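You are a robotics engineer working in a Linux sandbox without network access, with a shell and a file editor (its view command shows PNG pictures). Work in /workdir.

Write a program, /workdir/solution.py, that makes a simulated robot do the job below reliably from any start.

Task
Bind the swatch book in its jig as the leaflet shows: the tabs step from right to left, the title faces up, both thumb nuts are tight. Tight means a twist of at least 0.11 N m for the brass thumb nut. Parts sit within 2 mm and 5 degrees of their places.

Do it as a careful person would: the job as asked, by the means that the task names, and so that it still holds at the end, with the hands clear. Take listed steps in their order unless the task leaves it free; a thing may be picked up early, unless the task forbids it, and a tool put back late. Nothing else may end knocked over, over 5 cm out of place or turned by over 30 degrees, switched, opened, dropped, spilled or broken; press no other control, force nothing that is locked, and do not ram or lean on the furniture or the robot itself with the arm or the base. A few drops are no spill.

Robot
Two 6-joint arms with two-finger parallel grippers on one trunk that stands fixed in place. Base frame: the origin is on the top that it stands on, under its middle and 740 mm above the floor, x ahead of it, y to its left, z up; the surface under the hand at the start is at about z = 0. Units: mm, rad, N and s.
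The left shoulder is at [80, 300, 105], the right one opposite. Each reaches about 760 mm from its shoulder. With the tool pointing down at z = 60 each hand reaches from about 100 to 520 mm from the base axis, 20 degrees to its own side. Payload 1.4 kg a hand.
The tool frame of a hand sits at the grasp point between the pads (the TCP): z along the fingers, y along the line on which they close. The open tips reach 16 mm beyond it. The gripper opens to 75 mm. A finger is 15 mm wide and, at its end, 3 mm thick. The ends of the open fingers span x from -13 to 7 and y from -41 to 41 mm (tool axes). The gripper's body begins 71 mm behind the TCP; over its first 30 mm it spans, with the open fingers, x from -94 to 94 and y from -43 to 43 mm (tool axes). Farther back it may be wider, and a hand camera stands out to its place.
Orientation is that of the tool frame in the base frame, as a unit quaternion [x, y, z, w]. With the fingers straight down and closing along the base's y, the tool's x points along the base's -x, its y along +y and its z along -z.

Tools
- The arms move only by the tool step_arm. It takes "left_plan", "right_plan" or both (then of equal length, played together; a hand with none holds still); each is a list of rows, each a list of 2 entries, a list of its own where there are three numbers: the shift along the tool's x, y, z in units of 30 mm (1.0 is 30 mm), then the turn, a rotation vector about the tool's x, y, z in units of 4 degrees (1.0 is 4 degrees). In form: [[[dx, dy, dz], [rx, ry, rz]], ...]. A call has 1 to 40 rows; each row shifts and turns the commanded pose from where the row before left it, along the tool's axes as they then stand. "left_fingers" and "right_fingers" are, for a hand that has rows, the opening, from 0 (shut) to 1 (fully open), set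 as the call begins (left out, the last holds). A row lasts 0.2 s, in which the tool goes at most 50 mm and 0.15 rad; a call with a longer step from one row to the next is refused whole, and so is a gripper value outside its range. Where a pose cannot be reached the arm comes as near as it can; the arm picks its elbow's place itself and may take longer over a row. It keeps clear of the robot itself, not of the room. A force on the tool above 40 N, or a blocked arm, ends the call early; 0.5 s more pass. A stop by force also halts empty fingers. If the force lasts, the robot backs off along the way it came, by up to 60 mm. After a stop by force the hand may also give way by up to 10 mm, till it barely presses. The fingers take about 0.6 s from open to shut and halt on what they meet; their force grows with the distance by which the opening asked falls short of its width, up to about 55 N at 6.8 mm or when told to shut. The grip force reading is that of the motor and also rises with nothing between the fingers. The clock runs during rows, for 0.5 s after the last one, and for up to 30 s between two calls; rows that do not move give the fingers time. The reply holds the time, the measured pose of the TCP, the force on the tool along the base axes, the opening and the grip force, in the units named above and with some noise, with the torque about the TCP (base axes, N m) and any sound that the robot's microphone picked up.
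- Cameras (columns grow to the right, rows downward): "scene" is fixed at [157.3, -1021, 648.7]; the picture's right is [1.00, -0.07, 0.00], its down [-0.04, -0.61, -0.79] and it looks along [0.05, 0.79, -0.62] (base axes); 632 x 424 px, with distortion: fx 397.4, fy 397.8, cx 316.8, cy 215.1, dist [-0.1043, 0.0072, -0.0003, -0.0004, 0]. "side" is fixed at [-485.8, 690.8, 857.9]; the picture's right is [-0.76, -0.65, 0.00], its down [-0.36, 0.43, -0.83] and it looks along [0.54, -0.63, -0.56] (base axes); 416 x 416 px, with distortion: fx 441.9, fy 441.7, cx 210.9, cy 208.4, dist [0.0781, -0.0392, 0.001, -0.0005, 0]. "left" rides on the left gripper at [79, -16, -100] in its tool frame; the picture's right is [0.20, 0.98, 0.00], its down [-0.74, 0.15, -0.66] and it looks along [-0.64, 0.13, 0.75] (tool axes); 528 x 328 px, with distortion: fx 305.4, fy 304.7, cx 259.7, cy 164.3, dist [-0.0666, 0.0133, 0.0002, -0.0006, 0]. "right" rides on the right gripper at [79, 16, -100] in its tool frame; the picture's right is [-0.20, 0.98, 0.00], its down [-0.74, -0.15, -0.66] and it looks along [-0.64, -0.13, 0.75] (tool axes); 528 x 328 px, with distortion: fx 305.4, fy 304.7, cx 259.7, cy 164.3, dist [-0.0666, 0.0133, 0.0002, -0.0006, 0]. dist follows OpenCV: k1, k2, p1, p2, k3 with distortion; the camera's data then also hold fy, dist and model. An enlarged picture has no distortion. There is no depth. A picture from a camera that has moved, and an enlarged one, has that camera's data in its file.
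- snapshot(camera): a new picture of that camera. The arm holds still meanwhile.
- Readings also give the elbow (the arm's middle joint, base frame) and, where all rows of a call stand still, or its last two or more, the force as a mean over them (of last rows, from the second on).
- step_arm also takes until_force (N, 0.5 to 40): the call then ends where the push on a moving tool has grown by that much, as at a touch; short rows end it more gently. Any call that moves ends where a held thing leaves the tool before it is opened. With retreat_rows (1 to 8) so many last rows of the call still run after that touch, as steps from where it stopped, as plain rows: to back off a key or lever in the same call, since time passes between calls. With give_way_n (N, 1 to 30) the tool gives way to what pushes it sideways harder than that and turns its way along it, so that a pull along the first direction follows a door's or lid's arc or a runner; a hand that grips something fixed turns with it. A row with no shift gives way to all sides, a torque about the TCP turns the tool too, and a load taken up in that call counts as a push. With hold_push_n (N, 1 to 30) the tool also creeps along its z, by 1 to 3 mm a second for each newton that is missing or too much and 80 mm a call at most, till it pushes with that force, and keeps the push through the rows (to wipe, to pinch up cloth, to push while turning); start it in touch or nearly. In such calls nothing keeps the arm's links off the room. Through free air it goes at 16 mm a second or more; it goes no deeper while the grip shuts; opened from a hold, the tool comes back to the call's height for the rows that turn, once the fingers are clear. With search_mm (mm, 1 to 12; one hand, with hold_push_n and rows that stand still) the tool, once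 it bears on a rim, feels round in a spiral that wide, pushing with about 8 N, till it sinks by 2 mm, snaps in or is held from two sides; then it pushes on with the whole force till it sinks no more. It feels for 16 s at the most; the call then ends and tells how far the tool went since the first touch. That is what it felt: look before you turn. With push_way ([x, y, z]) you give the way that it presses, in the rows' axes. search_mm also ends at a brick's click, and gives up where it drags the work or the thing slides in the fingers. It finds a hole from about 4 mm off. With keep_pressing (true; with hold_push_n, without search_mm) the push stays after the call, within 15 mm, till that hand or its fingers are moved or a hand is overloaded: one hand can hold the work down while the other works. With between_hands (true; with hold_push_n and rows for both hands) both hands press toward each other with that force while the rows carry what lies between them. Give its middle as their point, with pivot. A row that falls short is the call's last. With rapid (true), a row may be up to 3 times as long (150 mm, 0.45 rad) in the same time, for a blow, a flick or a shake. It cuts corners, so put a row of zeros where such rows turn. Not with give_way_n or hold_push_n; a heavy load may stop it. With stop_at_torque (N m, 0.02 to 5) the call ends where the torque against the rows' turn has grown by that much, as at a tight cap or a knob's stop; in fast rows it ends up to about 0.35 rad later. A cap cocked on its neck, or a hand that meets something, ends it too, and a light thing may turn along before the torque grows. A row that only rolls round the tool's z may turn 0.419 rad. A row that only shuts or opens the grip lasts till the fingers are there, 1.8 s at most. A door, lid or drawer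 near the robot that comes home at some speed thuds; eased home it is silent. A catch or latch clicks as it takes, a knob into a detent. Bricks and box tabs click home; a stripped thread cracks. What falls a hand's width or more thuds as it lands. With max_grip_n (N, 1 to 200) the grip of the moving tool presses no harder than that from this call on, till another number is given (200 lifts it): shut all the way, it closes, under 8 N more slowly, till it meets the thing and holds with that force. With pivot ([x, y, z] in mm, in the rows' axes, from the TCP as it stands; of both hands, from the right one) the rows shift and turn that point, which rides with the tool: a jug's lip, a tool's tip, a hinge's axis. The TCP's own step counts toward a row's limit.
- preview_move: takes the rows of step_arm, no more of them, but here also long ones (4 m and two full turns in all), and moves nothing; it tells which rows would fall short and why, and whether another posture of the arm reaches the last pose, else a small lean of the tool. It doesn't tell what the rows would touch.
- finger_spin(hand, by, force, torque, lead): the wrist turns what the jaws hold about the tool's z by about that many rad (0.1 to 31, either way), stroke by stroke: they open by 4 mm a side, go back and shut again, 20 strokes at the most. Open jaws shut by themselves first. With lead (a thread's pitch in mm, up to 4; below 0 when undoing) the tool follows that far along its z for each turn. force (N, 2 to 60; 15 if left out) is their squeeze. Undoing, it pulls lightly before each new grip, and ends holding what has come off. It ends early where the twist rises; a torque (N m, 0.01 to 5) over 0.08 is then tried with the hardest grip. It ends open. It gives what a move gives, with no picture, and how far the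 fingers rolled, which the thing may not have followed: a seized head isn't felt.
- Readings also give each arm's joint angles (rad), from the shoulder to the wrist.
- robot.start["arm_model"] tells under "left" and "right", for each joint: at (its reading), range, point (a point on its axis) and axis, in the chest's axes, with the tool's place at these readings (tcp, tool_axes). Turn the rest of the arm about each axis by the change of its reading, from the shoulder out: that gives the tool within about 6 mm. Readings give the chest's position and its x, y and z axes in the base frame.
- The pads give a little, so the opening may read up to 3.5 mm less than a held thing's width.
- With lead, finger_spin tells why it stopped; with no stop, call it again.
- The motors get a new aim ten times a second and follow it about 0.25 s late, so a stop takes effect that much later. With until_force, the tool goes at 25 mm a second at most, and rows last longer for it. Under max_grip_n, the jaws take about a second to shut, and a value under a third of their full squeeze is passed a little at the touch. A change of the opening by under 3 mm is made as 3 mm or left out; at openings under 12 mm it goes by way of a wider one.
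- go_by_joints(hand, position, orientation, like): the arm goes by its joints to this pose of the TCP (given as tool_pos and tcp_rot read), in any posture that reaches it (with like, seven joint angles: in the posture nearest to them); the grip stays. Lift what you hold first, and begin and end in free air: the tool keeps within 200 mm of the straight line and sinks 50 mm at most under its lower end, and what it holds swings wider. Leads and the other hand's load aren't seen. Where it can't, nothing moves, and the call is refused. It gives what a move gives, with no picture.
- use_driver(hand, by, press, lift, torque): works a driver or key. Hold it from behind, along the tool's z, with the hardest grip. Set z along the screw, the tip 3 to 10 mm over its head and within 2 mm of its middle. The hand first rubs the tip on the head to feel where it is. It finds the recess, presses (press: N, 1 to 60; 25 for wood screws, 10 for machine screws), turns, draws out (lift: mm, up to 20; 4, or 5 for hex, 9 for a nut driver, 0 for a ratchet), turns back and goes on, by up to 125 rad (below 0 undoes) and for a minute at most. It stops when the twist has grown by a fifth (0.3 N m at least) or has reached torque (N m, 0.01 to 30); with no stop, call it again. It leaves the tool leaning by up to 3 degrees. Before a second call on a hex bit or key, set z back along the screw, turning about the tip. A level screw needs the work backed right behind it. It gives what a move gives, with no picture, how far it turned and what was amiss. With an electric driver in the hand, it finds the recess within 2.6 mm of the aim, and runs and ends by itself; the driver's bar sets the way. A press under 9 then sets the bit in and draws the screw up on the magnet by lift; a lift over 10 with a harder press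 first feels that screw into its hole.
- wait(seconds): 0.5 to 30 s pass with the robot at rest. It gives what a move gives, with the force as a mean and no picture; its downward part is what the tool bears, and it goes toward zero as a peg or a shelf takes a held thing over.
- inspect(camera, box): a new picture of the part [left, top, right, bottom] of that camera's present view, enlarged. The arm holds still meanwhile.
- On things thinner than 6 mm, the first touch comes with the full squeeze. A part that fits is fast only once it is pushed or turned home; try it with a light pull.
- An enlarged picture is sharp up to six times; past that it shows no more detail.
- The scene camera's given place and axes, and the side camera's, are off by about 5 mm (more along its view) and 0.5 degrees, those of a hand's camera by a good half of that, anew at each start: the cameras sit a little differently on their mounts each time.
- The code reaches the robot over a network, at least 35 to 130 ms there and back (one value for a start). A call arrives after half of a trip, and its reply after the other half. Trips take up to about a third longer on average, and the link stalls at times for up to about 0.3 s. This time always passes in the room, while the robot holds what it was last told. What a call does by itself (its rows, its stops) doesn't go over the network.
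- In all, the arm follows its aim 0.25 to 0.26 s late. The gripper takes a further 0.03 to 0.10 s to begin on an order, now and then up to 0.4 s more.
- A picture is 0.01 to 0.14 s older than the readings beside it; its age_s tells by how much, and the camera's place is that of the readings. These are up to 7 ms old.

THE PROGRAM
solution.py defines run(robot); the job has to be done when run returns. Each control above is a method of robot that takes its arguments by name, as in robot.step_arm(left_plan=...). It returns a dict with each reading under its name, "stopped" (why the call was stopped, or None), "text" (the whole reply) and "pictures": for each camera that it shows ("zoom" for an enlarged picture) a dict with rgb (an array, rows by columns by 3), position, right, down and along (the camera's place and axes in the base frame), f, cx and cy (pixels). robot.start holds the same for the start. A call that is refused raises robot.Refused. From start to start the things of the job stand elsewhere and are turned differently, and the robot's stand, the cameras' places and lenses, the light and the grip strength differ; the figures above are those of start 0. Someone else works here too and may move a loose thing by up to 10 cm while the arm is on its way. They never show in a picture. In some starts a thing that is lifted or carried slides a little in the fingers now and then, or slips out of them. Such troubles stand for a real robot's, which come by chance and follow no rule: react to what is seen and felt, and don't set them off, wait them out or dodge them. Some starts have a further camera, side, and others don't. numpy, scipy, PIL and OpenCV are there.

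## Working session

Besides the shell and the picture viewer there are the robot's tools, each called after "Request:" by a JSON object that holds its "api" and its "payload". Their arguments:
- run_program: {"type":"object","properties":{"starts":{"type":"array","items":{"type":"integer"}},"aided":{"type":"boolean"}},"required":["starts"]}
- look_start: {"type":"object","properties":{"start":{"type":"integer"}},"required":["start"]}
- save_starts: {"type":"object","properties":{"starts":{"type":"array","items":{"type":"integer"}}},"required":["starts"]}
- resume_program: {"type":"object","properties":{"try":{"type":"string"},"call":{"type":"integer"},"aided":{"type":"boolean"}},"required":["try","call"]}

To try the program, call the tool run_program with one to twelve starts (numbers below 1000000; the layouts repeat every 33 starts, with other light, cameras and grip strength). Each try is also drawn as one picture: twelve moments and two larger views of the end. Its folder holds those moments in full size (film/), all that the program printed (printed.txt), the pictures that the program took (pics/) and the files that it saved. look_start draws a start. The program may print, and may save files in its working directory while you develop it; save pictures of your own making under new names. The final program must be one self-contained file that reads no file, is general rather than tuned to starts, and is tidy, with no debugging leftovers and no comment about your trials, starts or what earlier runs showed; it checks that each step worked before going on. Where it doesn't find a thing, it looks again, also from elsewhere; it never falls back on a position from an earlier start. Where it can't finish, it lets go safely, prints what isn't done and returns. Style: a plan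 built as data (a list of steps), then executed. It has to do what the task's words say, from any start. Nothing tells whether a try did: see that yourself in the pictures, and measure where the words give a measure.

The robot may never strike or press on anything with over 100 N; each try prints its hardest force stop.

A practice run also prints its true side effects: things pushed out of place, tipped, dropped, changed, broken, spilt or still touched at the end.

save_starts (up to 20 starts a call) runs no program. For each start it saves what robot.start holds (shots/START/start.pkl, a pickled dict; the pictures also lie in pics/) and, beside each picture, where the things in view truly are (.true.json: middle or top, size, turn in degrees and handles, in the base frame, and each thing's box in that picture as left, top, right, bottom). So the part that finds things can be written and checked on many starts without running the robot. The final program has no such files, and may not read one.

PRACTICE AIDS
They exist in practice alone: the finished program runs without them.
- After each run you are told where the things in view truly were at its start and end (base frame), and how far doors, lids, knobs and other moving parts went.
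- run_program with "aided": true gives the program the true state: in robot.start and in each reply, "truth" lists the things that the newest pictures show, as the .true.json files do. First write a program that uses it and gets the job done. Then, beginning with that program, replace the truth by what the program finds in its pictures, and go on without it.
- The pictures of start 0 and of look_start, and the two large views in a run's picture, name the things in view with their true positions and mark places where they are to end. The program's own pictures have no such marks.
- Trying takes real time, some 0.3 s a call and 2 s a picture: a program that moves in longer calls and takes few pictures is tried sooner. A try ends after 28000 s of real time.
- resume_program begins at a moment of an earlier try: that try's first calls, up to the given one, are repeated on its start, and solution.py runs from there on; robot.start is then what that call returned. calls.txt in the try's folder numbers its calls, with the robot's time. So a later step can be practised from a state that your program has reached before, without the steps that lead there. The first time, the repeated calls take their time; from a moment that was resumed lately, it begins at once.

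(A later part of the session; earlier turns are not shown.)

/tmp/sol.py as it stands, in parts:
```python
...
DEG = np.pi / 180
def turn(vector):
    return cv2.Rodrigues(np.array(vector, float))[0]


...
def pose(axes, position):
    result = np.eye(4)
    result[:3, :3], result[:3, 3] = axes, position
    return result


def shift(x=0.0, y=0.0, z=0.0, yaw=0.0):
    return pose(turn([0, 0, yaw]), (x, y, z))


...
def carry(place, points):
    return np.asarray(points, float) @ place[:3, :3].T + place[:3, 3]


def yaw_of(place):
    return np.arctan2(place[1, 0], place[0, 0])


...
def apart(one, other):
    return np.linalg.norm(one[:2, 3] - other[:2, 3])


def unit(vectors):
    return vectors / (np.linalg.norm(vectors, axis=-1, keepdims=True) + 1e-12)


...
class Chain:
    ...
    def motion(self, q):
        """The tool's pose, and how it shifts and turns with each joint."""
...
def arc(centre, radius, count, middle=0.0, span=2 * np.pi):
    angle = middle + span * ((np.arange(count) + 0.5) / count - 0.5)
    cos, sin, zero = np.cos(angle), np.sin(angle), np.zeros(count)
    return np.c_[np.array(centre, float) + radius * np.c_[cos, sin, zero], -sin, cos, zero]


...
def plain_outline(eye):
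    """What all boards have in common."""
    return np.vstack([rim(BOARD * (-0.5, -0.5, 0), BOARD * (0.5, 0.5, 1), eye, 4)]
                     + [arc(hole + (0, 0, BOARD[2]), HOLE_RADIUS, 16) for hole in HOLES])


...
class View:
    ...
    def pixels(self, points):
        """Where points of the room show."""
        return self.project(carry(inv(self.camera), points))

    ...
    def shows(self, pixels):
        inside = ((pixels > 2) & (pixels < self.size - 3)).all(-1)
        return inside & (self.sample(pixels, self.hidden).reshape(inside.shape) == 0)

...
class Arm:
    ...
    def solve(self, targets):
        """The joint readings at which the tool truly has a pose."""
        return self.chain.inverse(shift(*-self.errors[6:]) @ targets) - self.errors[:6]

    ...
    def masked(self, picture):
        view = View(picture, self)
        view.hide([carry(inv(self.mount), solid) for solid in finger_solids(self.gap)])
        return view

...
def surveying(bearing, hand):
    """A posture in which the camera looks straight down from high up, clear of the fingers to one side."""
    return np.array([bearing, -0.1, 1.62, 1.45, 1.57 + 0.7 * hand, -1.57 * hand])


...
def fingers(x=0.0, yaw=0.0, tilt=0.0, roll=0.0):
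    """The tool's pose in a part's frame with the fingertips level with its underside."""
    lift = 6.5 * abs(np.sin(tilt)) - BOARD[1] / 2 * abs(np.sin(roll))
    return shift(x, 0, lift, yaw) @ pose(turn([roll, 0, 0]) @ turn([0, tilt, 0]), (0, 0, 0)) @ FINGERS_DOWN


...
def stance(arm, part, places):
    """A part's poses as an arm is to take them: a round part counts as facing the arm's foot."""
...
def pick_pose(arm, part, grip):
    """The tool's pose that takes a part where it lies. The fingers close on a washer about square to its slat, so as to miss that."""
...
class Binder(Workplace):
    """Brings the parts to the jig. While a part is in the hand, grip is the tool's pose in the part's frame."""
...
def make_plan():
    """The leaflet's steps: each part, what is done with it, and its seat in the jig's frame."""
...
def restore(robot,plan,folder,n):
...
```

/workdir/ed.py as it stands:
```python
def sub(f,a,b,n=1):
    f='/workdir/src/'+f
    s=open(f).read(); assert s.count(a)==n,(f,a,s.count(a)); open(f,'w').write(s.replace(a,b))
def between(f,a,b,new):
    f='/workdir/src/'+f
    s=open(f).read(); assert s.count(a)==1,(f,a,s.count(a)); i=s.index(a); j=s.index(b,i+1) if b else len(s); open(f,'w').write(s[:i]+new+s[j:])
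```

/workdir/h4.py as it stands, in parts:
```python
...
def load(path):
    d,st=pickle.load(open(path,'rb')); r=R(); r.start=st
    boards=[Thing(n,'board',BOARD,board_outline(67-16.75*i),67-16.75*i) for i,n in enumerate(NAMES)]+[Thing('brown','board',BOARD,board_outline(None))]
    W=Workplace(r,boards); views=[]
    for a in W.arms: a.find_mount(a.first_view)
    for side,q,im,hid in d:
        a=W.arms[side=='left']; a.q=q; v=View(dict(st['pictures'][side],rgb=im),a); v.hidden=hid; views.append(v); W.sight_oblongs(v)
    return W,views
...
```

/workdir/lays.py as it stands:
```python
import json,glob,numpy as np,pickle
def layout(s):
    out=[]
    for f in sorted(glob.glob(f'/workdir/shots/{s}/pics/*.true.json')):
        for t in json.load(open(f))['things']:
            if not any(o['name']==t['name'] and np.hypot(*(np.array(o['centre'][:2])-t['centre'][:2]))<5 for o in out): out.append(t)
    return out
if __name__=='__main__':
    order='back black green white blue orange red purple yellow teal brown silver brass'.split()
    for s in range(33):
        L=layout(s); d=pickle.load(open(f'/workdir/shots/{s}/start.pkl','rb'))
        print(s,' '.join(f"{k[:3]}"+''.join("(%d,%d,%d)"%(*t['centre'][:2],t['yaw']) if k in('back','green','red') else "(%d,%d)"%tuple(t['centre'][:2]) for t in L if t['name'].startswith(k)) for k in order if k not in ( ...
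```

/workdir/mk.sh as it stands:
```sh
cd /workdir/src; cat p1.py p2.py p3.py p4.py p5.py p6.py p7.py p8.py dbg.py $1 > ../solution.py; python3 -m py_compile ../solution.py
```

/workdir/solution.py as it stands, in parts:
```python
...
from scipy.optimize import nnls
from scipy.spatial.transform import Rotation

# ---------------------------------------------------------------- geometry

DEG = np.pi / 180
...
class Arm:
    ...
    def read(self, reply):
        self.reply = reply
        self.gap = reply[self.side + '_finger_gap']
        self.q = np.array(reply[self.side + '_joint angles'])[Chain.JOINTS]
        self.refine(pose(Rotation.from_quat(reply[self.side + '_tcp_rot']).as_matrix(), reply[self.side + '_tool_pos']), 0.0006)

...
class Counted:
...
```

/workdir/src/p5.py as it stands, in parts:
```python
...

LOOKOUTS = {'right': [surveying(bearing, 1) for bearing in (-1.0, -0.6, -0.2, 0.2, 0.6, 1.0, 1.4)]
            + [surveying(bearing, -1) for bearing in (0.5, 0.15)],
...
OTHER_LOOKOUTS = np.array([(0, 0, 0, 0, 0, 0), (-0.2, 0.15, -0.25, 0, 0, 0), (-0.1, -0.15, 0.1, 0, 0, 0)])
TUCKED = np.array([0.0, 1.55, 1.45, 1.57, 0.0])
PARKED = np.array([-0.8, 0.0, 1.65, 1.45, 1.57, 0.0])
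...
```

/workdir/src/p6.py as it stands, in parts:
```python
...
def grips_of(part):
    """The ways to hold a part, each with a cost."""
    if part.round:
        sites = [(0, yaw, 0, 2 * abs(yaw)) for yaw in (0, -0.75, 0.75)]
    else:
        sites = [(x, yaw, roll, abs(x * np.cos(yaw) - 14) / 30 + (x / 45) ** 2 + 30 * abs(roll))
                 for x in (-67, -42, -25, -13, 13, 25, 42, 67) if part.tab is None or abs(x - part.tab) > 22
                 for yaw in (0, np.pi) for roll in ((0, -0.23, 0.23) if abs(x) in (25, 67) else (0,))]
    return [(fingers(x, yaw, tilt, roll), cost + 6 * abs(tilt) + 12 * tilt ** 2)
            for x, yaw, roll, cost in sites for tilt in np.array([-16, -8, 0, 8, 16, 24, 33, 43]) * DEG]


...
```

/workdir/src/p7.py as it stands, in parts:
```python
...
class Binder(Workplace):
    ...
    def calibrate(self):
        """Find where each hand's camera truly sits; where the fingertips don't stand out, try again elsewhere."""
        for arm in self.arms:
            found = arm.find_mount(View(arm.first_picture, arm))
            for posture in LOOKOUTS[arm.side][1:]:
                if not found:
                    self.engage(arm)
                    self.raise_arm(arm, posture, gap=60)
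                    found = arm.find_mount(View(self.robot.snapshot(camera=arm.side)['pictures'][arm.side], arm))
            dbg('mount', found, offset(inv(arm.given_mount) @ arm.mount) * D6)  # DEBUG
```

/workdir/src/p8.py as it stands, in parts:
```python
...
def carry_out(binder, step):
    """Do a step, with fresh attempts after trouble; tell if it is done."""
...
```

```bash
cd /workdir && cat > far.py <<'E'
import pickle,numpy as np,sys,os,shutil
shutil.copy('/workdir/solution.py','/tmp/sol.py')
sys.path[:0]=['/tmp','/workdir']; os.chdir('/tmp')
from sol import *
class R: Refused=Exception
for folder,n in (('048_start152',617),('042_start86',None)):
    if n is None:
        import glob; ns=sorted(int(f.split('_')[-1][:-4]) for f in glob.glob('/workdir/runs/%s/ck_*'%folder))
        n=[k for k in ns if pickle.load(open('/workdir/runs/%s/ck_%d.pkl'%(folder,k),'rb'))['tag']=='second washer'][0]
    r=R(); r.start=None; plan=make_plan(); W=restore(r,plan,folder,n)
    a=W.arms[0]; print(folder,'errors',a.errors[:6]*100,a.errors[6:], a.chain.limits)
    p=W.parts[11]
    if p.place is None: p.place=p.missed_at
    p.slat=yaw_of(min(W.rests,key=lambda r:apart(r.place,p.place)).place)+np.pi/2
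    print(p.place[:3,3],p.slat/DEG)
    for tl in (33,43,47):
        for yaw in (0,):
            g=fingers(0,yaw,tl*DEG); T=pick_pose(a,p,g)
            print(tl,[a.solve(shift(z=z)@T) for z in (0,25)], a.solve(stance(a,p,p.place)@g))
    P=p.place.copy()
    for d in range(0,50,5):
        p.place=shift(*(d*unit(a.chain.foot-P[:2,3])))@P
        print(d,[round(float(a.solve(shift(z=z)@pick_pose(a,p,fingers(0,0,43*DEG)))[2]),2) for z in (0,10,25,45)])
for e in np.arange(0,0.8,0.06):
    q=np.array([0,1.2,e,0.5,1.57,0]); J=a.chain.motion(q)
    # shoulder to wrist distance
    place=np.eye(4); pts=[]
    for i in range(6):
        pts.append(carry(place,a.chain.points[i])); b=turn(a.chain.axes[i]*(q[i]-a.chain.zero[i])); place=place@pose(b,a.chain.points[i]-b@a.chain.points[i])
    print(round(e,2),np.linalg.norm((pts[3]-pts[1])[[0,2]]).round(1))
E
python3 far.py; grep -A14 "route second washer" runs/042_start86/log.txt | head -30 | cut -c1-220
```

```text
048_start152 errors [ 1.07  0.33  1.16 -7.52 -0.27  5.07] [ 4.11 -2.61  6.35] [[-2.58 -1.54  0.03 -1.54  0.03 -2.06]
 [ 3.02  2.06  3.05  1.54  3.11  2.06]]
[ 711.11 -418.94   12.  ] 138.81470662110084
33 [array([-0.16,   nan,   nan,   nan,  1.75,  0.22]), array([-0.16,   nan,   nan,   nan,  1.75,  0.22])] [-0.19   nan   nan   nan  1.58 -0.05]
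43 [array([-0.14,  1.3 ,  0.29,  0.9 ,  1.8 ,  0.2 ]), array([-0.14,   nan,   nan,   nan,  1.8 ,  0.2 ])] [-0.19  1.17  0.54  0.74  1.58 -0.05]
47 [array([-0.14,  1.09,  0.73,  0.59,  1.82,  0.19]), array([-0.14,  1.1 ,  0.63,  0.69,  1.82,  0.19])] [-0.19  1.04  0.83  0.51  1.58 -0.05]
0 [0.29, nan, nan, nan]
5 [0.51, 0.43, nan, nan]
10 [0.62, 0.57, 0.45, nan]
15 [0.71, 0.66, 0.58, 0.4]
20 [0.78, 0.74, 0.67, 0.55]
25 [0.85, 0.81, 0.75, 0.65]
30 [0.9, 0.87, 0.82, 0.73]
35 [0.96, 0.93, 0.88, 0.8]
40 [1.01, 0.98, 0.93, 0.86]
45 [1.06, 1.03, 0.99, 0.91]
042_start86 errors [ 0.    1.12 -0.52 -6.34 -0.12  5.81] [-2.95 -2.65  4.33] [[-2.58 -1.54  0.03 -1.54  0.03 -2.06]
 [ 3.02  2.06  3.05  1.54  3.11  2.06]]
[ 695.63 -423.05   11.99] 139.1776008605957
33 [array([-0.16,   nan,   nan,   nan,  1.74,  0.2 ]), array([-0.16,   nan,   nan,   nan,  1.74,  0.2 ])] [-0.19   nan   nan   nan  1.57 -0.05]
43 [array([-0.14,  1.14,  0.59,  0.74,  1.79,  0.18]), array([-0.14,  1.2 ,  0.36,  0.91,  1.79,  0.18])] [-0.19  1.09  0.7   0.66  1.58 -0.05]
47 [array([-0.14,  1.02,  0.86,  0.53,  1.81,  0.17]), array([-0.14,  1.02,  0.77,  0.62,  1.81,  0.17])] [-0.19  0.99  0.93  0.46  1.58 -0.05]
0 [0.59, 0.53, 0.36, nan]
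5 [0.69, 0.64, 0.54, nan]
10 [0.77, 0.72, 0.65, 0.5]
15 [0.83, 0.8, 0.73, 0.62]
20 [0.89, 0.86, 0.8, 0.7]
25 [0.95, 0.92, 0.87, 0.78]
30 [1.0, 0.97, 0.92, 0.84]
35 [1.05, 1.02, 0.98, 0.9]
40 [1.1, 1.07, 1.03, 0.96]
45 [1.14, 1.12, 1.07, 1.01]
0.0 512.6
0.06 514.2
0.12 515.4
0.18 516.1
0.24 516.3
0.3 516.1
0.36 515.4
0.42 514.2
0.48 512.6
0.54 510.5
0.6 508.0
0.66 505.0
0.72 501.5
0.78 497.6
137 route second washer [ 695.63 -423.05   11.99   -0.      0.      0.42] right x0 yaw0 tilt43 roll0 [ 376. -364.    0.] t 1108.5
137   track second washer [ 3.43  0.79  6.22 -0.13 -0.55  0.05] 1.00 46 s2 sd [10.54 10.11  4.58] [0.87 0.25 0.54] 3 True
138   track second washer [ 0.4   3.19 -1.28 -0.17  0.03  1.16] 1.00 60 s9 sd [1.02 1.17 1.34] [0.89 0.29 0.34] 1 True
139   track second washer [ 0.58  0.91 -0.81 -0.01  0.05 -1.97] 1.00 60 s3 sd [0.94 0.77 0.87] [0.56 0.17 0.19] 1 True
140   track second washer [ 0.2   0.76 -0.51 -0.01  0.02 -0.22] 1.00 60 s2 sd [0.66 0.69 0.77] [0.51 0.16 0.17] 1 True
141      sink 6.3 [-0.23  1.67  3.66] 0 [6.2, -1.4, 2.4]
141      sink 1.16 [-0.1   1.42  2.33] 1.16 [5.1, -1.5, 1.2]
141      sink 0.0 [0.95 0.82 0.88] 2.04 [6.2, -1.0, 1.9]
141      sink 0.0 [-0.58  0.51 -3.89] 0 [4.3, -0.7, 1.5]
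141   down [2.66 0.4  1.88] [4.3, -0.7, 1.5] [ 697.91 -420.28   12.  ]
141   gap 19.7
141   hold [-0.46 -0.32 -1.38 -0.37  0.43  0.  ] 1.00 40 19.7
141      sink 24.56 [ 0.93  2.85 25.04] 0.48 [0.8, 1.5, 2.8]
141      sink 19.04 [ 0.13  0.18 20.7 ] 2.14 [0.3, 0.7, 3.3]
141      sink 14.7 [ 0.02 -0.06 14.51] 1.96 [-0.7, -0.4, 3.2]
--
141 route second washer [ 382.67 -364.71    0.      0.      0.    167.92] right x0 yaw0 tilt-0 roll0 None t 1151.8
141   track second washer [-0.02  0.59 -3.1   0.04 -0.19 -0.02] 1.00 60 s1 sd [5.28 5.21 3.5 ] [0.32 0.08 0.62] 1 True
142   track second washer [ 0.09 -1.13 -0.48  0.13 -0.11  0.05] 1.00 60 s3 sd [0.88 0.74 0.88] [0.27 0.07 0.4 ] 1 True
143      sink 8.95 [ 0.27 -0.31  9.33] 0.38 [0.1, -0.6, 2.2]
143      sink 3.73 [-0.32 -0.61  3.59] 0.24 [0.7, -1.1, 2.4]
143      sink 1.09 [-0.11 -0.54  3.34] 2.49 [1.3, -1.3, 4.1]
143      sink 0.84 [-0.16 -0.4   3.2 ] 4.85 [1.5, -2.2, 6.2]
143   down [ 0.07 -0.42 -0.7 ] [1.5, -2.2, 6.2] [ 384.   -364.92   -0.02]
143   gap 19.9
143   lookout [ 24 -32] [18.94 20.55] 6.41
143   hold [ 0.23 -0.05 -0.16 -0.03 -0.33 -0.  ] 1.00 40 19.9
143   track top of the stack [ 2.07 -1.11 -0.53 -0.2  -0.07 -0.54] 0.99 95 s1 sd [2.85 2.7  1.24] [0.32 0.44 0.53] 1 True
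144   track posts [-0.38 -0.35 -0.07 -0.05 -0.01 -0.09] 1.00 32 s0 sd [0.82 0.88 0.65] [0.28 0.63 0.6 ] 1 True
145   settle [ 0.76 -0.09] 56.51
```

```bash
cd /workdir && cat > cov2.py <<'E'
import pickle,numpy as np,sys,os,shutil
shutil.copy('/workdir/solution.py','/tmp/sol.py')
sys.path[:0]=['/tmp','/workdir']; os.chdir('/tmp')
from sol import *
from lays import layout
class R: pass
r=R(); r.start=pickle.load(open('/workdir/shots/0/start.pkl','rb')); plan=make_plan(); W=Binder(r,[p.part for p in plan])
rng=np.random.default_rng(0); B=[]; M=[]; C=[]
for s in range(33):
    L=layout(s)
    for p in W.parts[:10]:
        c=[t for t in L if t['name'].startswith('brown' if p.tab is None else p.name.split()[0])]
        for k in range(3 if c else 0):
            m=np.array(c[0]['centre'][:2]) if k<2 else np.array([rng.uniform(200,420),rng.uniform(-400,200)])
            an=rng.uniform(0,7); xy=m+rng.uniform(20,100)*np.array([np.cos(an),np.sin(an)])
            P=shift(*xy,12,c[0]['yaw']*DEG+rng.normal(0,.3)); M.append(m); C.append(carry(P,arc((0,0,0),17,12)[:,:3]))
            B.append(carry(P,np.vstack([[(p.tab or 0,-30,3)],plain_outline(np.array([0,0,400.]))[:,:3]])))
B=np.array(B); M=np.array(M); C=np.array(C); views={}
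for a in W.arms: a.gap=0; views[a.side]=a.masked(a.first_picture)
def mk(n,m):
    return {'right':[surveying(b,1) for b in np.linspace(-1,1.4,n)]+[surveying(b,-1) for b in (.5,.15)],'left':[surveying(b,1) for b in np.linspace(-.2,1.4,m)]+[surveying(b,-1) for b in (.5,.15)]}
for name,look,chs in (('old',mk(7,5),[(0,0,0),(-.2,.15,-.25),(-.1,-.15,.1)]),('.2',mk(13,9),[(0,0,0),(-.07,.15,-.25),(-.13,-.15,.1)])):
    ok=[];okr=[];cams=[]
    for side,ps in look.items():
        for p in ps:
            for ch in chs:
                v=views[side]; v.q=p+np.r_[ch,0,0,0]; sh=v.shows(v.pixels(B)); ok.append(sh[:,0]&(sh.mean(1)>.85)); okr.append(v.shows(v.pixels(C)).all(1)); cams.append(v.camera)
    ok=np.array(ok).T; okr=np.array(okr).T; cams=np.array(cams)
    for up in (0,50,80,110):
        c=(cams@shift(y=-up))[:,:2,3]; order=np.argsort(np.linalg.norm(M[:,None]-c,axis=2),1)
        for st in (1,2,3,4):
            f=lambda ok:(np.cumsum(np.take_along_axis(ok,order[:,:4*st:st],1),1)>0).mean(0).round(2)
            print(name,up,st,f(ok),f(okr))
E
python3 cov2.py
```

```text
old 0 1 [0.59 0.84 0.93 0.96] [0.73 0.92 0.98 0.99]
old 0 2 [0.59 0.81 0.91 0.94] [0.73 0.92 0.97 0.99]
old 0 3 [0.59 0.79 0.87 0.88] [0.73 0.91 0.96 0.98]
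old 0 4 [0.59 0.78 0.84 0.85] [0.73 0.89 0.93 0.94]
old 50 1 [0.72 0.88 0.96 0.97] [0.84 0.94 0.99 1.  ]
old 50 2 [0.72 0.89 0.93 0.95] [0.84 0.96 0.98 0.99]
old 50 3 [0.72 0.84 0.88 0.9 ] [0.84 0.94 0.96 0.97]
old 50 4 [0.72 0.82 0.89 0.9 ] [0.84 0.92 0.96 0.97]
old 80 1 [0.74 0.87 0.92 0.95] [0.85 0.95 0.98 0.99]
old 80 2 [0.74 0.84 0.9  0.92] [0.85 0.92 0.97 0.98]
old 80 3 [0.74 0.83 0.88 0.9 ] [0.85 0.93 0.96 0.97]
old 80 4 [0.74 0.84 0.9  0.92] [0.85 0.93 0.97 0.98]
old 110 1 [0.66 0.8  0.86 0.92] [0.81 0.9  0.94 0.98]
old 110 2 [0.66 0.78 0.87 0.91] [0.81 0.89 0.95 0.97]
old 110 3 [0.66 0.78 0.85 0.88] [0.81 0.89 0.94 0.96]
old 110 4 [0.66 0.79 0.86 0.88] [0.81 0.92 0.96 0.97]
.2 0 1 [0.65 0.87 0.95 0.97] [0.78 0.95 0.99 1.  ]
.2 0 2 [0.65 0.81 0.88 0.91] [0.78 0.92 0.96 0.98]
.2 0 3 [0.65 0.84 0.91 0.95] [0.78 0.94 0.97 0.99]
.2 0 4 [0.65 0.79 0.88 0.91] [0.78 0.9  0.95 0.97]
.2 50 1 [0.76 0.89 0.96 0.97] [0.87 0.96 0.99 1.  ]
.2 50 2 [0.76 0.88 0.93 0.95] [0.87 0.95 0.97 0.98]
.2 50 3 [0.76 0.88 0.94 0.96] [0.87 0.97 0.99 0.99]
.2 50 4 [0.76 0.88 0.93 0.94] [0.87 0.95 0.97 0.98]
.2 80 1 [0.76 0.87 0.93 0.95] [0.88 0.95 0.98 0.99]
.2 80 2 [0.76 0.85 0.91 0.94] [0.88 0.95 0.97 0.98]
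.2 80 3 [0.76 0.86 0.91 0.94] [0.88 0.94 0.97 0.98]
.2 80 4 [0.76 0.86 0.92 0.94] [0.88 0.95 0.97 0.98]
.2 110 1 [0.67 0.76 0.84 0.89] [0.82 0.89 0.93 0.96]
.2 110 2 [0.67 0.78 0.85 0.92] [0.82 0.89 0.94 0.97]
.2 110 3 [0.67 0.81 0.89 0.92] [0.82 0.93 0.96 0.98]
.2 110 4 [0.67 0.81 0.88 0.92] [0.82 0.9  0.95 0.97]
```

```bash
cd /workdir && cat > fix13.py <<'E'
from ed import *
between('p5.py',"LOOKOUTS = {'right'","TUCKED =",'''LOOKOUTS = {side: [surveying(bearing, 1) for bearing in np.arange(first, 1.5, 0.2)] + [surveying(0.5, -1), surveying(0.15, -1)]
            for side, first in (('right', -1.0), ('left', -0.2))}
OTHER_LOOKOUTS = np.array([(0, 0, 0, 0, 0, 0), (-0.07, 0.15, -0.25, 0, 0, 0), (-0.13, -0.15, 0.1, 0, 0, 0)])
''')
sub('p7.py',"LOOKOUTS[arm.side][1:]","LOOKOUTS[arm.side][2::2]")
sub('p6.py','''    """The ways to hold a part, each with a cost."""
    if part.round:
''','''    """The ways to hold a part, each with a cost. The steepest tilt just keeps the camera off the slats."""
    tilts = np.array([-16, -8, 0, 8, 16, 24, 33, 43] + [47] * part.round) * DEG
    if part.round:
''')
sub('p6.py',"for x, yaw, roll, cost in sites for tilt in np.array([-16, -8, 0, 8, 16, 24, 33, 43]) * DEG]","for x, yaw, roll, cost in sites for tilt in tilts]")
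sub('p6.py','''    return [(fingers(x, yaw, tilt, roll), cost + 6 * abs(tilt) + 12 * tilt ** 2)
            for x, yaw, roll, cost in sites for tilt in tilts]''','''    return [(fingers(x, yaw, tilt, roll), cost + 6 * abs(tilt) + 12 * tilt ** 2) for x, yaw, roll, cost in sites for tilt in tilts]''')
E
python3 fix13.py && sh mk.sh e0.py && R=1 python3 plantest.py $(seq 0 32); cat src/e23.py; grep -n "CK second washer" runs/048_start152/log.txt | head -2
```

```text
0 -220 fir:Rt8 sec:R fir:Rt16R[-1.7 0.1] sec:Rt8[-1.8 0.2] 1s
1 -20 fir:R sec:R fir:R[-1.8 0.1] sec:R[-1.8 0.1] 1s
2 -20 fir:L sec:R fir:R[-1.8 0.1] sec:R[-1.8 0.1] 1s
3 30 fir:L sec:R fir:L[-1.8 0.1] sec:R[-1.8 0.1] 1s
4 -220 fir:R sec:Rt8 fir:Rt8[-1.7 0.1] sec:R[-1.8 0.2] 1s
5 -220 fir:R sec:R fir:R[-1.7 0.1] sec:R[-1.8 0.2] 1s
6 -220 fir:R sec:R fir:R[-1.8 0.1] sec:R[-1.8 0.2] 1s
7 -220 fir:R sec:R fir:R[-1.7 0.1] sec:R[-1.8 0.2] 1s
8 -220 fir:R sec:R fir:R[-1.7 0.1] sec:R[-1.8 0.2] 1s
9 -70 fir:Lt8 sec:R fir:R[-1.8 0.1] sec:R[-1.8 0.1] 1s
10 -220 fir:R sec:R fir:R[-1.7 0.1] sec:R[-1.8 0.2] 1s
11 -120 fir:Lt8 sec:R fir:Lt16>[-1.8 0.1] sec:R[-1.8 0.1] 1s
12 30 fir:L sec:R fir:L[-1.8 0.1] sec:R[-1.8 0.1] 1s
13 -20 fir:L sec:R fir:R[-1.8 0.1] sec:R[-1.8 0.1] 1s
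14 -220 fir:R sec:R fir:R[-1.7 0.1] sec:R[-1.8 0.2] 1s
15 -170 fir:R sec:R fir:R[-1.8 0.1] sec:R[-1.8 0.2] 1s
16 -220 fir:Rt8 sec:R fir:R[-1.7 0.1] sec:R[-1.8 0.2] 1s
17 -220 fir:R sec:R fir:R[-1.7 0.1] sec:R[-1.8 0.2] 1s
18 -220 fir:R sec:R fir:R[-1.7 0.1] sec:R[-1.8 0.2] 1s
19 -220 fir:Rt8 sec:R fir:R[-1.7 0.1] sec:R[-1.8 0.2] 1s
20 -181 fir:R sec:Rt43R fir:R[-1.8 0.1] sec:R[-1.8 0.1] 1s
21 -20 fir:L sec:R fir:R[-1.8 0.1] sec:Rt8[-1.8 0.1] 1s
22 -220 fir:Rt8 sec:R fir:R[-1.7 0.1] sec:R[-1.8 0.2] 1s
23 -220 fir:R sec:R fir:R[-1.7 0.1] sec:R[-1.8 0.2] 1s
24 30 fir:L sec:R fir:Lt8[-1.8 0.1] sec:R[-1.8 0.1] 1s
25 -220 fir:Rt8 sec:R fir:R[-1.7 0.1] sec:R[-1.8 0.2] 1s
26 -220 fir:Rt8 sec:R fir:Rt8[-1.7 0.1] sec:R[-1.8 0.2] 1s
27 30 fir:L sec:R fir:Lt24L[-1.8 0.1] sec:Lt24R[-1.8 0.1] 1s
28 -20 fir:L sec:R fir:Lt8[-1.8 0.1] sec:Rt8[-1.8 0.1] 1s
29 -120 fir:Lt8 sec:R fir:Rt16R[-1.8 0.1] sec:R[-1.8 0.1] 1s
30 -220 fir:Rt8 sec:R fir:R[-1.7 0.1] sec:R[-1.8 0.2] 1s
31 -220 fir:Ry43 sec:Ry-43 fir:Ry-43[-1.8 0.2] sec:Ry-43[0.3 1.2] 1s
32 -220 fir:R sec:R fir:R[-1.7 0.1] sec:R[-1.8 0.2] 1s
ATTEMPTS = 2
def run(robot):
    def when(c): return max(a['reply']['time_s'] for a in pickle.load(open('/workdir/runs/%s/ck_%s.pkl'%(c[0],c[1]),'rb'))['arms'])
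    c=min((l.split() for l in open('/workdir/resume.txt')),key=lambda c:abs(when(c)-robot.start['time_s']))
    plan=make_plan(); W=restore(robot,plan,c[0],int(c[1]))
    k=sum(not t.loose for t in W.parts)
    execute(W,plan[k:k+int(c[2])])
571:155 CK second washer call 562 t 1095.3
574:155 CK second washer call 565 t 1099.3
```

```bash
cd /workdir && echo "048_start152 562 3" > resume.txt && sed -i 's/^ATTEMPTS = 2/ATTEMPTS = 4/' src/e23.py && sh mk.sh e23.py && sed -n 560,564p runs/048_start152/calls.txt | cut -c1-150
```

```text
560 1092.9 s step_arm
561 1095.3 s step_arm
562 1095.5 s inspect
563 1095.8 s snapshot
564 1097.7 s step_arm
```

Request:
{"api": "resume_program", "payload": {"try": "048_start152", "call": 562}}

```text
start 152: the program ran to its end; ended at 2056 s after 429 calls; force stops 0; side effects: none; picture: runs/049_start152/film.png
truly, at the start (base frame, mm): black swatch board middle [527.0, -463.0, 14.0], turned -129.0 degrees; purple swatch board middle [165.0, 20.0, 14.0], turned -139.0 degrees; blue swatch board middle [591.0, -278.0, 14.0], turned 50.0 degrees; teal swatch board middle [308.0, 129.0, 14.0], turned 42.0 degrees; green swatch board middle [463.0, -406.0, 14.0], turned -131.0 degrees; yellow swatch board middle [108.0, 84.0, 14.0], turned -137.0 degrees; orange swatch board middle [655.0, -335.0, 14.0], turned 47.0 degrees; red swatch board middle [229.0, -54.0, 14.0], turned 39.0 degrees; white swatch board middle [601.0, -527.0, 14.0], turned 48.0 degrees; brown front cover middle [248.0, 198.0, 14.0], turned 39.0 degrees; silver washer middle [323.0, 36.0, 14.0], turned -49.0 degrees; silver washer middle [683.0, -426.0, 14.0], turned -41.0 degrees; brass thumb nut middle [443.0, -98.0, 6.0],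 turned -34.0 degrees; brass thumb nut middle [495.0, -199.0, 6.0], turned -99.0 degrees; binding post carton middle [339.0, 453.0, 30.0], turned -48.0 degrees; slatted rest middle [236.0, 74.0, 6.0], turned -49.0 degrees
truly, at the end (base frame, mm): black swatch board middle [343.0, -182.0, 12.0], turned -45.0 degrees; purple swatch board middle [343.0, -181.0, 15.0], turned -46.0 degrees; blue swatch board middle [342.0, -181.0, 18.0], turned -45.0 degrees; teal swatch board middle [342.0, -181.0, 21.0], turned -46.0 degrees; green swatch board middle [342.0, -181.0, 24.0], turned -45.0 degrees; yellow swatch board middle [342.0, -181.0, 27.0], turned -45.0 degrees; orange swatch board middle [342.0, -181.0, 30.0], turned -45.0 degrees; red swatch board middle [342.0, -181.0, 33.0], turned -45.0 degrees; white swatch board middle [343.0, -181.0, 36.0], turned -45.0 degrees; brown front cover middle [347.0, -176.0, 39.0], turned -45.0 degrees; silver washer middle [382.0, -198.0, 43.0], turned 4.0 degrees; brass thumb nut middle [382.0, -198.0, 51.0], turned -58.0 degrees; brass thumb nut middle [326.0, -142.0, 51.0], turned -94.0 degrees; binding post carton middle [339.0, 453.0, 30.0], turned -48.0 degrees; spare type carton middle [88.0, 697.0, 25.0], turned -49.0 degrees; back cover middle [342.0, -181.0, 29.0], turned -45.0 degrees
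The book is bound.
```

```bash
cd /workdir && head -40 runs/049_start152/log.txt | cut -c1-200; grep -c stroke runs/049_start152/log.txt; grep "TROUBLE\|nut height\|sweep" runs/049_start152/log.txt; cat runs/049_start152/printed.txt
```

```text
0 CK second washer call 562 t 1095.3
0 route second washer [ 705.65 -421.15   11.86   -0.      0.01   -6.28] right x0 yaw0 tilt47 roll0 [ 376. -364.    0.] t 1095.3
0   track second washer [-0.87 -5.55 10.11 -0.27 -1.13 -2.05] 1.00 60 s9 sd [5.89 5.39 4.5 ] [0.79 0.4  0.33] 4 True
1   track second washer [ 1.06  7.44 -4.54 -0.15  0.36  1.24] 1.00 60 s36 sd [1.15 1.57 1.73] [0.75 0.31 0.18] 3 True
2   track second washer [ 0.82  1.01 -1.17 -0.03  0.01  0.22] 1.00 60 s5 sd [0.86 0.91 0.97] [0.62 0.29 0.18] 1 True
3      sink 6.93 [ 1.29 -1.22 12.99] 6.07 [0.3, -1.2, 2.4]
3      sink 6.99 [ 0.15 -0.66  5.22] 4.29 [0.1, -0.1, 2.6]
3      sink 2.09 [ 1.05 -0.94  2.84] 5.04 [1.0, -1.6, 2.8]
3      sink 0.34 [ 0.43 -0.13 -1.99] 2.71 [-2.5, -0.3, 2.4]
3   down [0.42 0.08 1.  ] [-2.5, -0.3, 2.4] [ 704.18 -422.16   12.  ]
3   gap 20.7
3   hold [ 0.08  0.08 -0.02  0.37  0.09  0.  ] 0.98 42 20.7
3      sink 24.68 [ 0.13 -1.09 26.08] 1.4 [-1.4, 0.0, 3.3]
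3      sink 20.08 [ 1.02 -1.24 21.28] 2.6 [-0.1, -0.7, 3.7]
3      sink 15.28 [ 0.04 -0.95 14.45] 1.77 [0.1, -0.5, 3.7]
3      sink 8.45 [ 4.32 -1.89 14.24] 7.55 [0.4, 0.5, 4.5]
3      sink 8.24 [ 6.91 -2.43 14.07] 13.38 [-0.8, 0.6, 6.0]
3   set [-6.47 -0.99  3.88] [-0.8, 0.6, 6.0]
3 route second washer [ 383.5  -366.42    0.      0.      0.    168.82] right x0 yaw0 tilt-0 roll0 None t 1140.4
3   track second washer [-0.99  1.55 -3.2   0.08 -0.14 -0.02] 1.00 60 s1 sd [5.26 5.06 3.46] [0.31 0.08 0.6 ] 1 True
4   track second washer [ 0.75 -0.47 -0.09  0.06 -0.08  0.01] 1.00 60 s1 sd [0.91 0.75 0.88] [0.25 0.07 0.39] 1 True
5   track second washer [ 0.07 -0.11  0.01  0.03 -0.02  0.  ] 1.00 60 s0 sd [0.55 0.43 0.55] [0.23 0.07 0.34] 1 True
6      sink 7.21 [0.47 0.21 7.68] 0.47 [0.2, -1.8, 1.1]
6      sink 3.07 [-0.81  0.94  4.85] 2.25 [0.9, -1.0, 5.1]
6      sink 1.94 [-0.74  0.94  4.78] 5.09 [0.4, -0.9, 6.0]
6   down [ 0.92  0.77 -2.28] [0.4, -0.9, 6.0] [ 385.   -367.57   -0.01]
6   gap 20.7
6   lookout [-48   8] [15.36 16.71 45.6  20.53] 7.64
6   hold [ 0.48  0.09  0.24 -0.27 -0.5   0.  ] 1.00 41 20.7
6   track top of the stack [ 0.87 -2.78  0.77 -0.4   0.04 -1.17] 1.00 124 s3 sd [2.83 2.92 1.4 ] [0.18 0.22 0.27] 1 True
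7   track top of the stack [ 0.17  0.32 -0.15  0.08  0.01 -0.02] 0.98 54 s0 sd [1.11 1.14 1.1 ] [0.33 0.24 0.41] 1 True
8   track posts [ 1.08 -0.12  0.21  0.07  0.01 -0.4 ] 1.00 32 s3 sd [0.8  0.8  0.57] [0.43 0.49 0.52] 1 True
9   settle [-0.95 -1.52] 52.7 [0.7  1.86 2.08 1.98 1.73 1.39]
9   settle [-0.79  0.49] 56.36 [0.69 1.95 1.94 1.88 1.76 1.4 ]
9   settle [1.11 0.04] 56.15 [0.72 1.84 2.08 1.95 1.79 1.43]
9   settle [-2.32 -1.46] 54.43 [0.72 1.84 1.93 1.93 1.74 1.41]
9   settle [-0.75  1.28] 56.49 [0.67 1.88 1.88 1.9  1.76 1.38]
9   settle [ 0.14 -0.27] 58.42 [0.71 1.91 1.95 1.99 1.82 1.4 ]
9   hold [ 0.12 -0.05  0.18  0.08 -0.26 -0.  ] 1.00 41 20.7
9   track top of the stack [ 0.27 -0.54 -0.27 -0.07 -0.15  0.09] 0.95 78 s2 sd [0.9  0.94 0.83] [0.27 0.27 0.41] 1 True
44
25 sweep right -1.8 0.1
54   nut height 43.83
67 sweep right -1.8 0.1
98   nut height 44.58
The book is bound.
```

View /workdir/runs/049_start152/film.png

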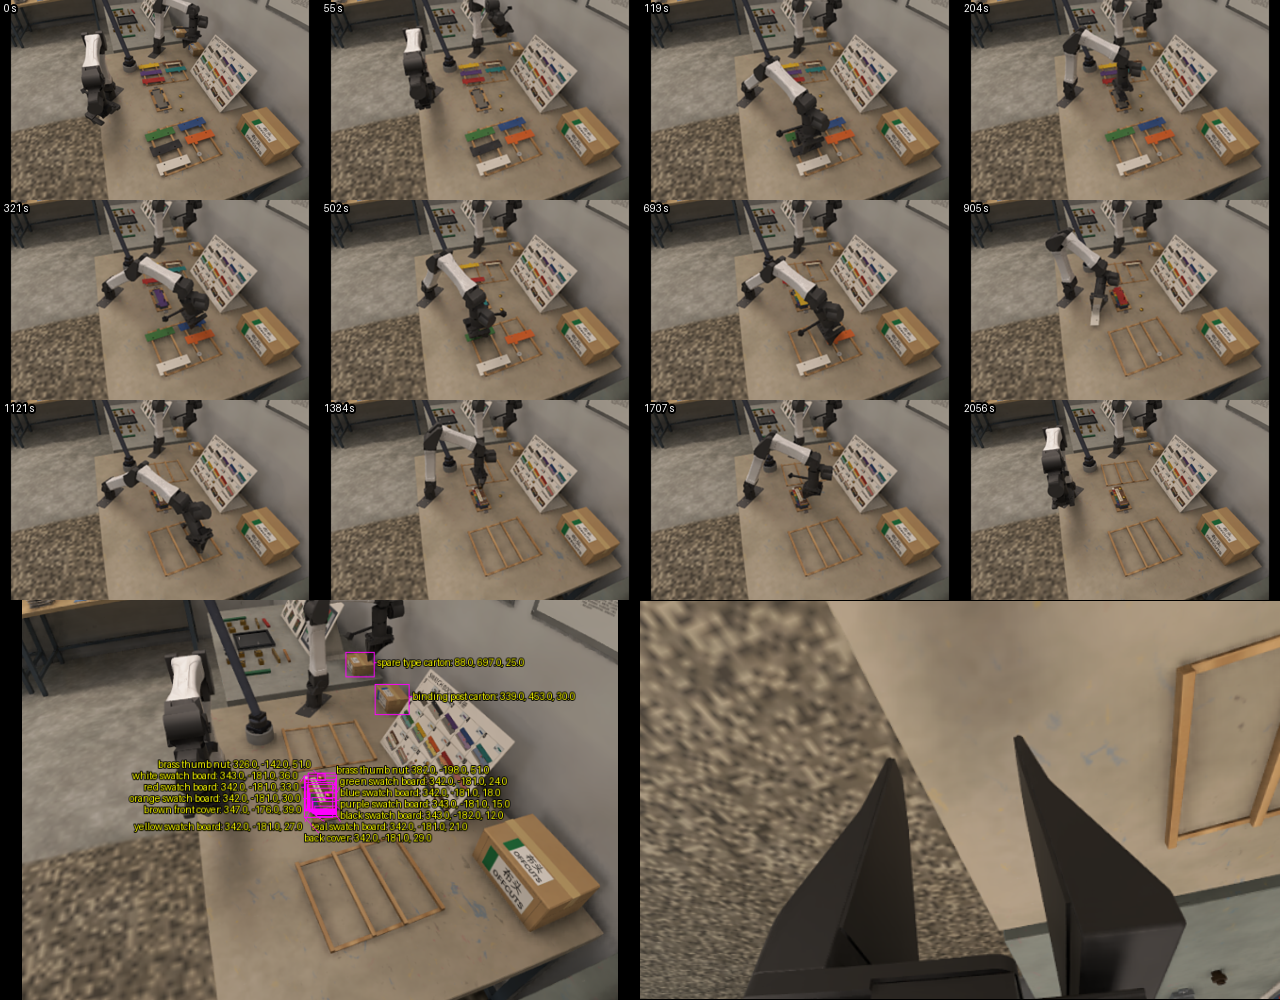

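```bash
cd /workdir && cat > fix14.py <<'E'
from ed import *
between('p8.py',"def withdraw(binder):",None,'''def tolerate(binder, action, *arguments):
    """Do something whose failure is not to end the program."""
    try:
        action(binder, *arguments)
    except (Trouble, binder.robot.Refused) as trouble:
        print(f'{action.__name__}: {trouble}')


def withdraw(binder):
    """Empty the hand and take both arms clear of the work."""
    tolerate(binder, Binder.recover)
    if binder.part:
        tolerate(binder, Binder.put_back)
    for arm in binder.arms:
        tolerate(binder, Binder.park, arm)


def execute(binder, plan):
    """Work through the steps in their order, as far as they succeed."""
    left = list(plan)
    while left and carry_out(binder, left[0]):
        left.pop(0)
    withdraw(binder)
    print('Not done: ' + ', '.join(step.part.name for step in left) if left else 'The book is bound.')


def run(robot):
    robot = Counted(robot); pickle.dump(robot.start, open('start.pkl', 'wb'))  # DEBUG
    plan = make_plan()
    binder = Binder(robot, [step.part for step in plan])
    tolerate(binder, Binder.calibrate)
    execute(binder, plan)
''')
E
python3 fix14.py && cat > fin.py <<'E'
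import ast,re,builtins,collections
s=''.join(open('/workdir/src/p%d.py'%k).read() for k in range(1,9))
s=''.join(l for l in s.splitlines(True) if '# DEBUG' not in l)
s=re.sub(r'\n+(# -{20,})',r'\n\n\n\1',s).rstrip()+'\n'
s=s.replace("import Rotation\n\n\n#","import Rotation\n\n#")
open('/workdir/solution.py','w').write(s)
t=ast.parse(s)
loads=collections.Counter(); stores=set()
for n in ast.walk(t):
    if isinstance(n,ast.Name): (loads.update([n.id]) if isinstance(n.ctx,ast.Load) else stores.add(n.id))
    elif isinstance(n,ast.Attribute): (loads.update(['.'+n.attr]) if isinstance(n.ctx,ast.Load) else stores.add('.'+n.attr))
    elif isinstance(n,ast.arg): stores.add(n.arg)
    elif isinstance(n,ast.alias): stores.add(n.asname or n.name)
    elif isinstance(n,ast.ExceptHandler) and n.name: stores.add(n.name)
defs={n.name for n in ast.walk(t) if isinstance(n,(ast.FunctionDef,ast.ClassDef))}
print('undefined',[n for n in loads if n[0]!='.' and n not in stores|defs and not hasattr(builtins,n)])
print('unused',[n for n in stores if not loads[n]],[n for n in defs if not loads[n] and not loads['.'+n]])
for f in ast.walk(t):
    if isinstance(f,ast.FunctionDef):
        L={n.id for n in ast.walk(f) if isinstance(n,ast.Name) and isinstance(n.ctx,ast.Load)}
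        S={n.id for n in ast.walk(f) if isinstance(n,ast.Name) and isinstance(n.ctx,ast.Store)}|{a.arg for a in f.args.args}
        if S-L-{'_','self'}: print(f.name,S-L-{'_','self'})
print(len(s.splitlines()),'lines; longest',max(map(len,s.splitlines())),sum(len(l)>130 for l in s.splitlines()), re.findall(r'dbg|pickle|open\(|checkpoint|\bpic\(|\n{4,}',s))
E
python3 fin.py; awk 'length>132{print FILENAME":"FNR": "$0}' solution.py
```

```text
undefined []
unused ['JOINTS', '_'] ['run']
washer_outline {'eye'}
plain_patches {'count'}
1689 lines; longest 141 15 []
solution.py:127:             arm = upper * np.exp(1j * (np.angle(span) + np.arccos((upper ** 2 + abs(span) ** 2 - fore ** 2) / (2 * upper * abs(span)))))
solution.py:129:         signs = np.sign([self.axes[0, 2], 1, 1, 1, self.axes[4] @ np.cross(self.axes[1], self.tool[:3, 2]), self.axes[5] @ self.tool[:3, 2]])
solution.py:576:         """Go to the height of a pose close by, and half of the way sideways, as far as that is possible with no joint turning back."""
solution.py:1003:         fits = [(view, self.guess(view, place, outline, (3, 1.5))) for view in views for place in round_guesses(view, parts[0].kind)]
solution.py:1011:                 fit = max((self.guess(close, place @ start, outline, (3, 1.5, 1)) for start in around(4)), key=lambda fit: fit.count)
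solution.py:1040: HAND_CORNERS = np.array([(x, side * y, z) for x, y, z in ((3, 40, 10), (-8, 60, -55), (-72, 50, -50), (-65, 45, 16)) for side in (-1, 1)])
solution.py:1080:     """The tool's pose that takes a part where it lies. The fingers close on a washer about square to its slat, so as to miss that."""
solution.py:1167:     chosen = sorted({k for values in (first, direct, first + direct, [hold.cost for hold in holds]) for k in handiest(holds, values)})
solution.py:1395:         return apart(miss, np.eye(4)) < 6 and miss[2, 3] < 8 and lean_of(miss) < 6 * DEG and (part.round or abs(yaw_of(miss)) < 5 * DEG)
solution.py:1497:             fit = max((fit_outline(view, expected, nut.outline, (step, 1.5, 0.8), doubt, expected @ start) for start in around(step)),
solution.py:1514:         return self.arm.solve(np.array([shift(*np.multiply(share, drift)) @ astride(self.arm, nut, height, first + share * (last - first))
solution.py:1546:             arm.follow(self.orbit(nut, sweep.first, sweep.last, 0.04 if gently else 0.12, drift, GRIP_HEIGHT - PRESS), stop_at_torque=TWIST)
```

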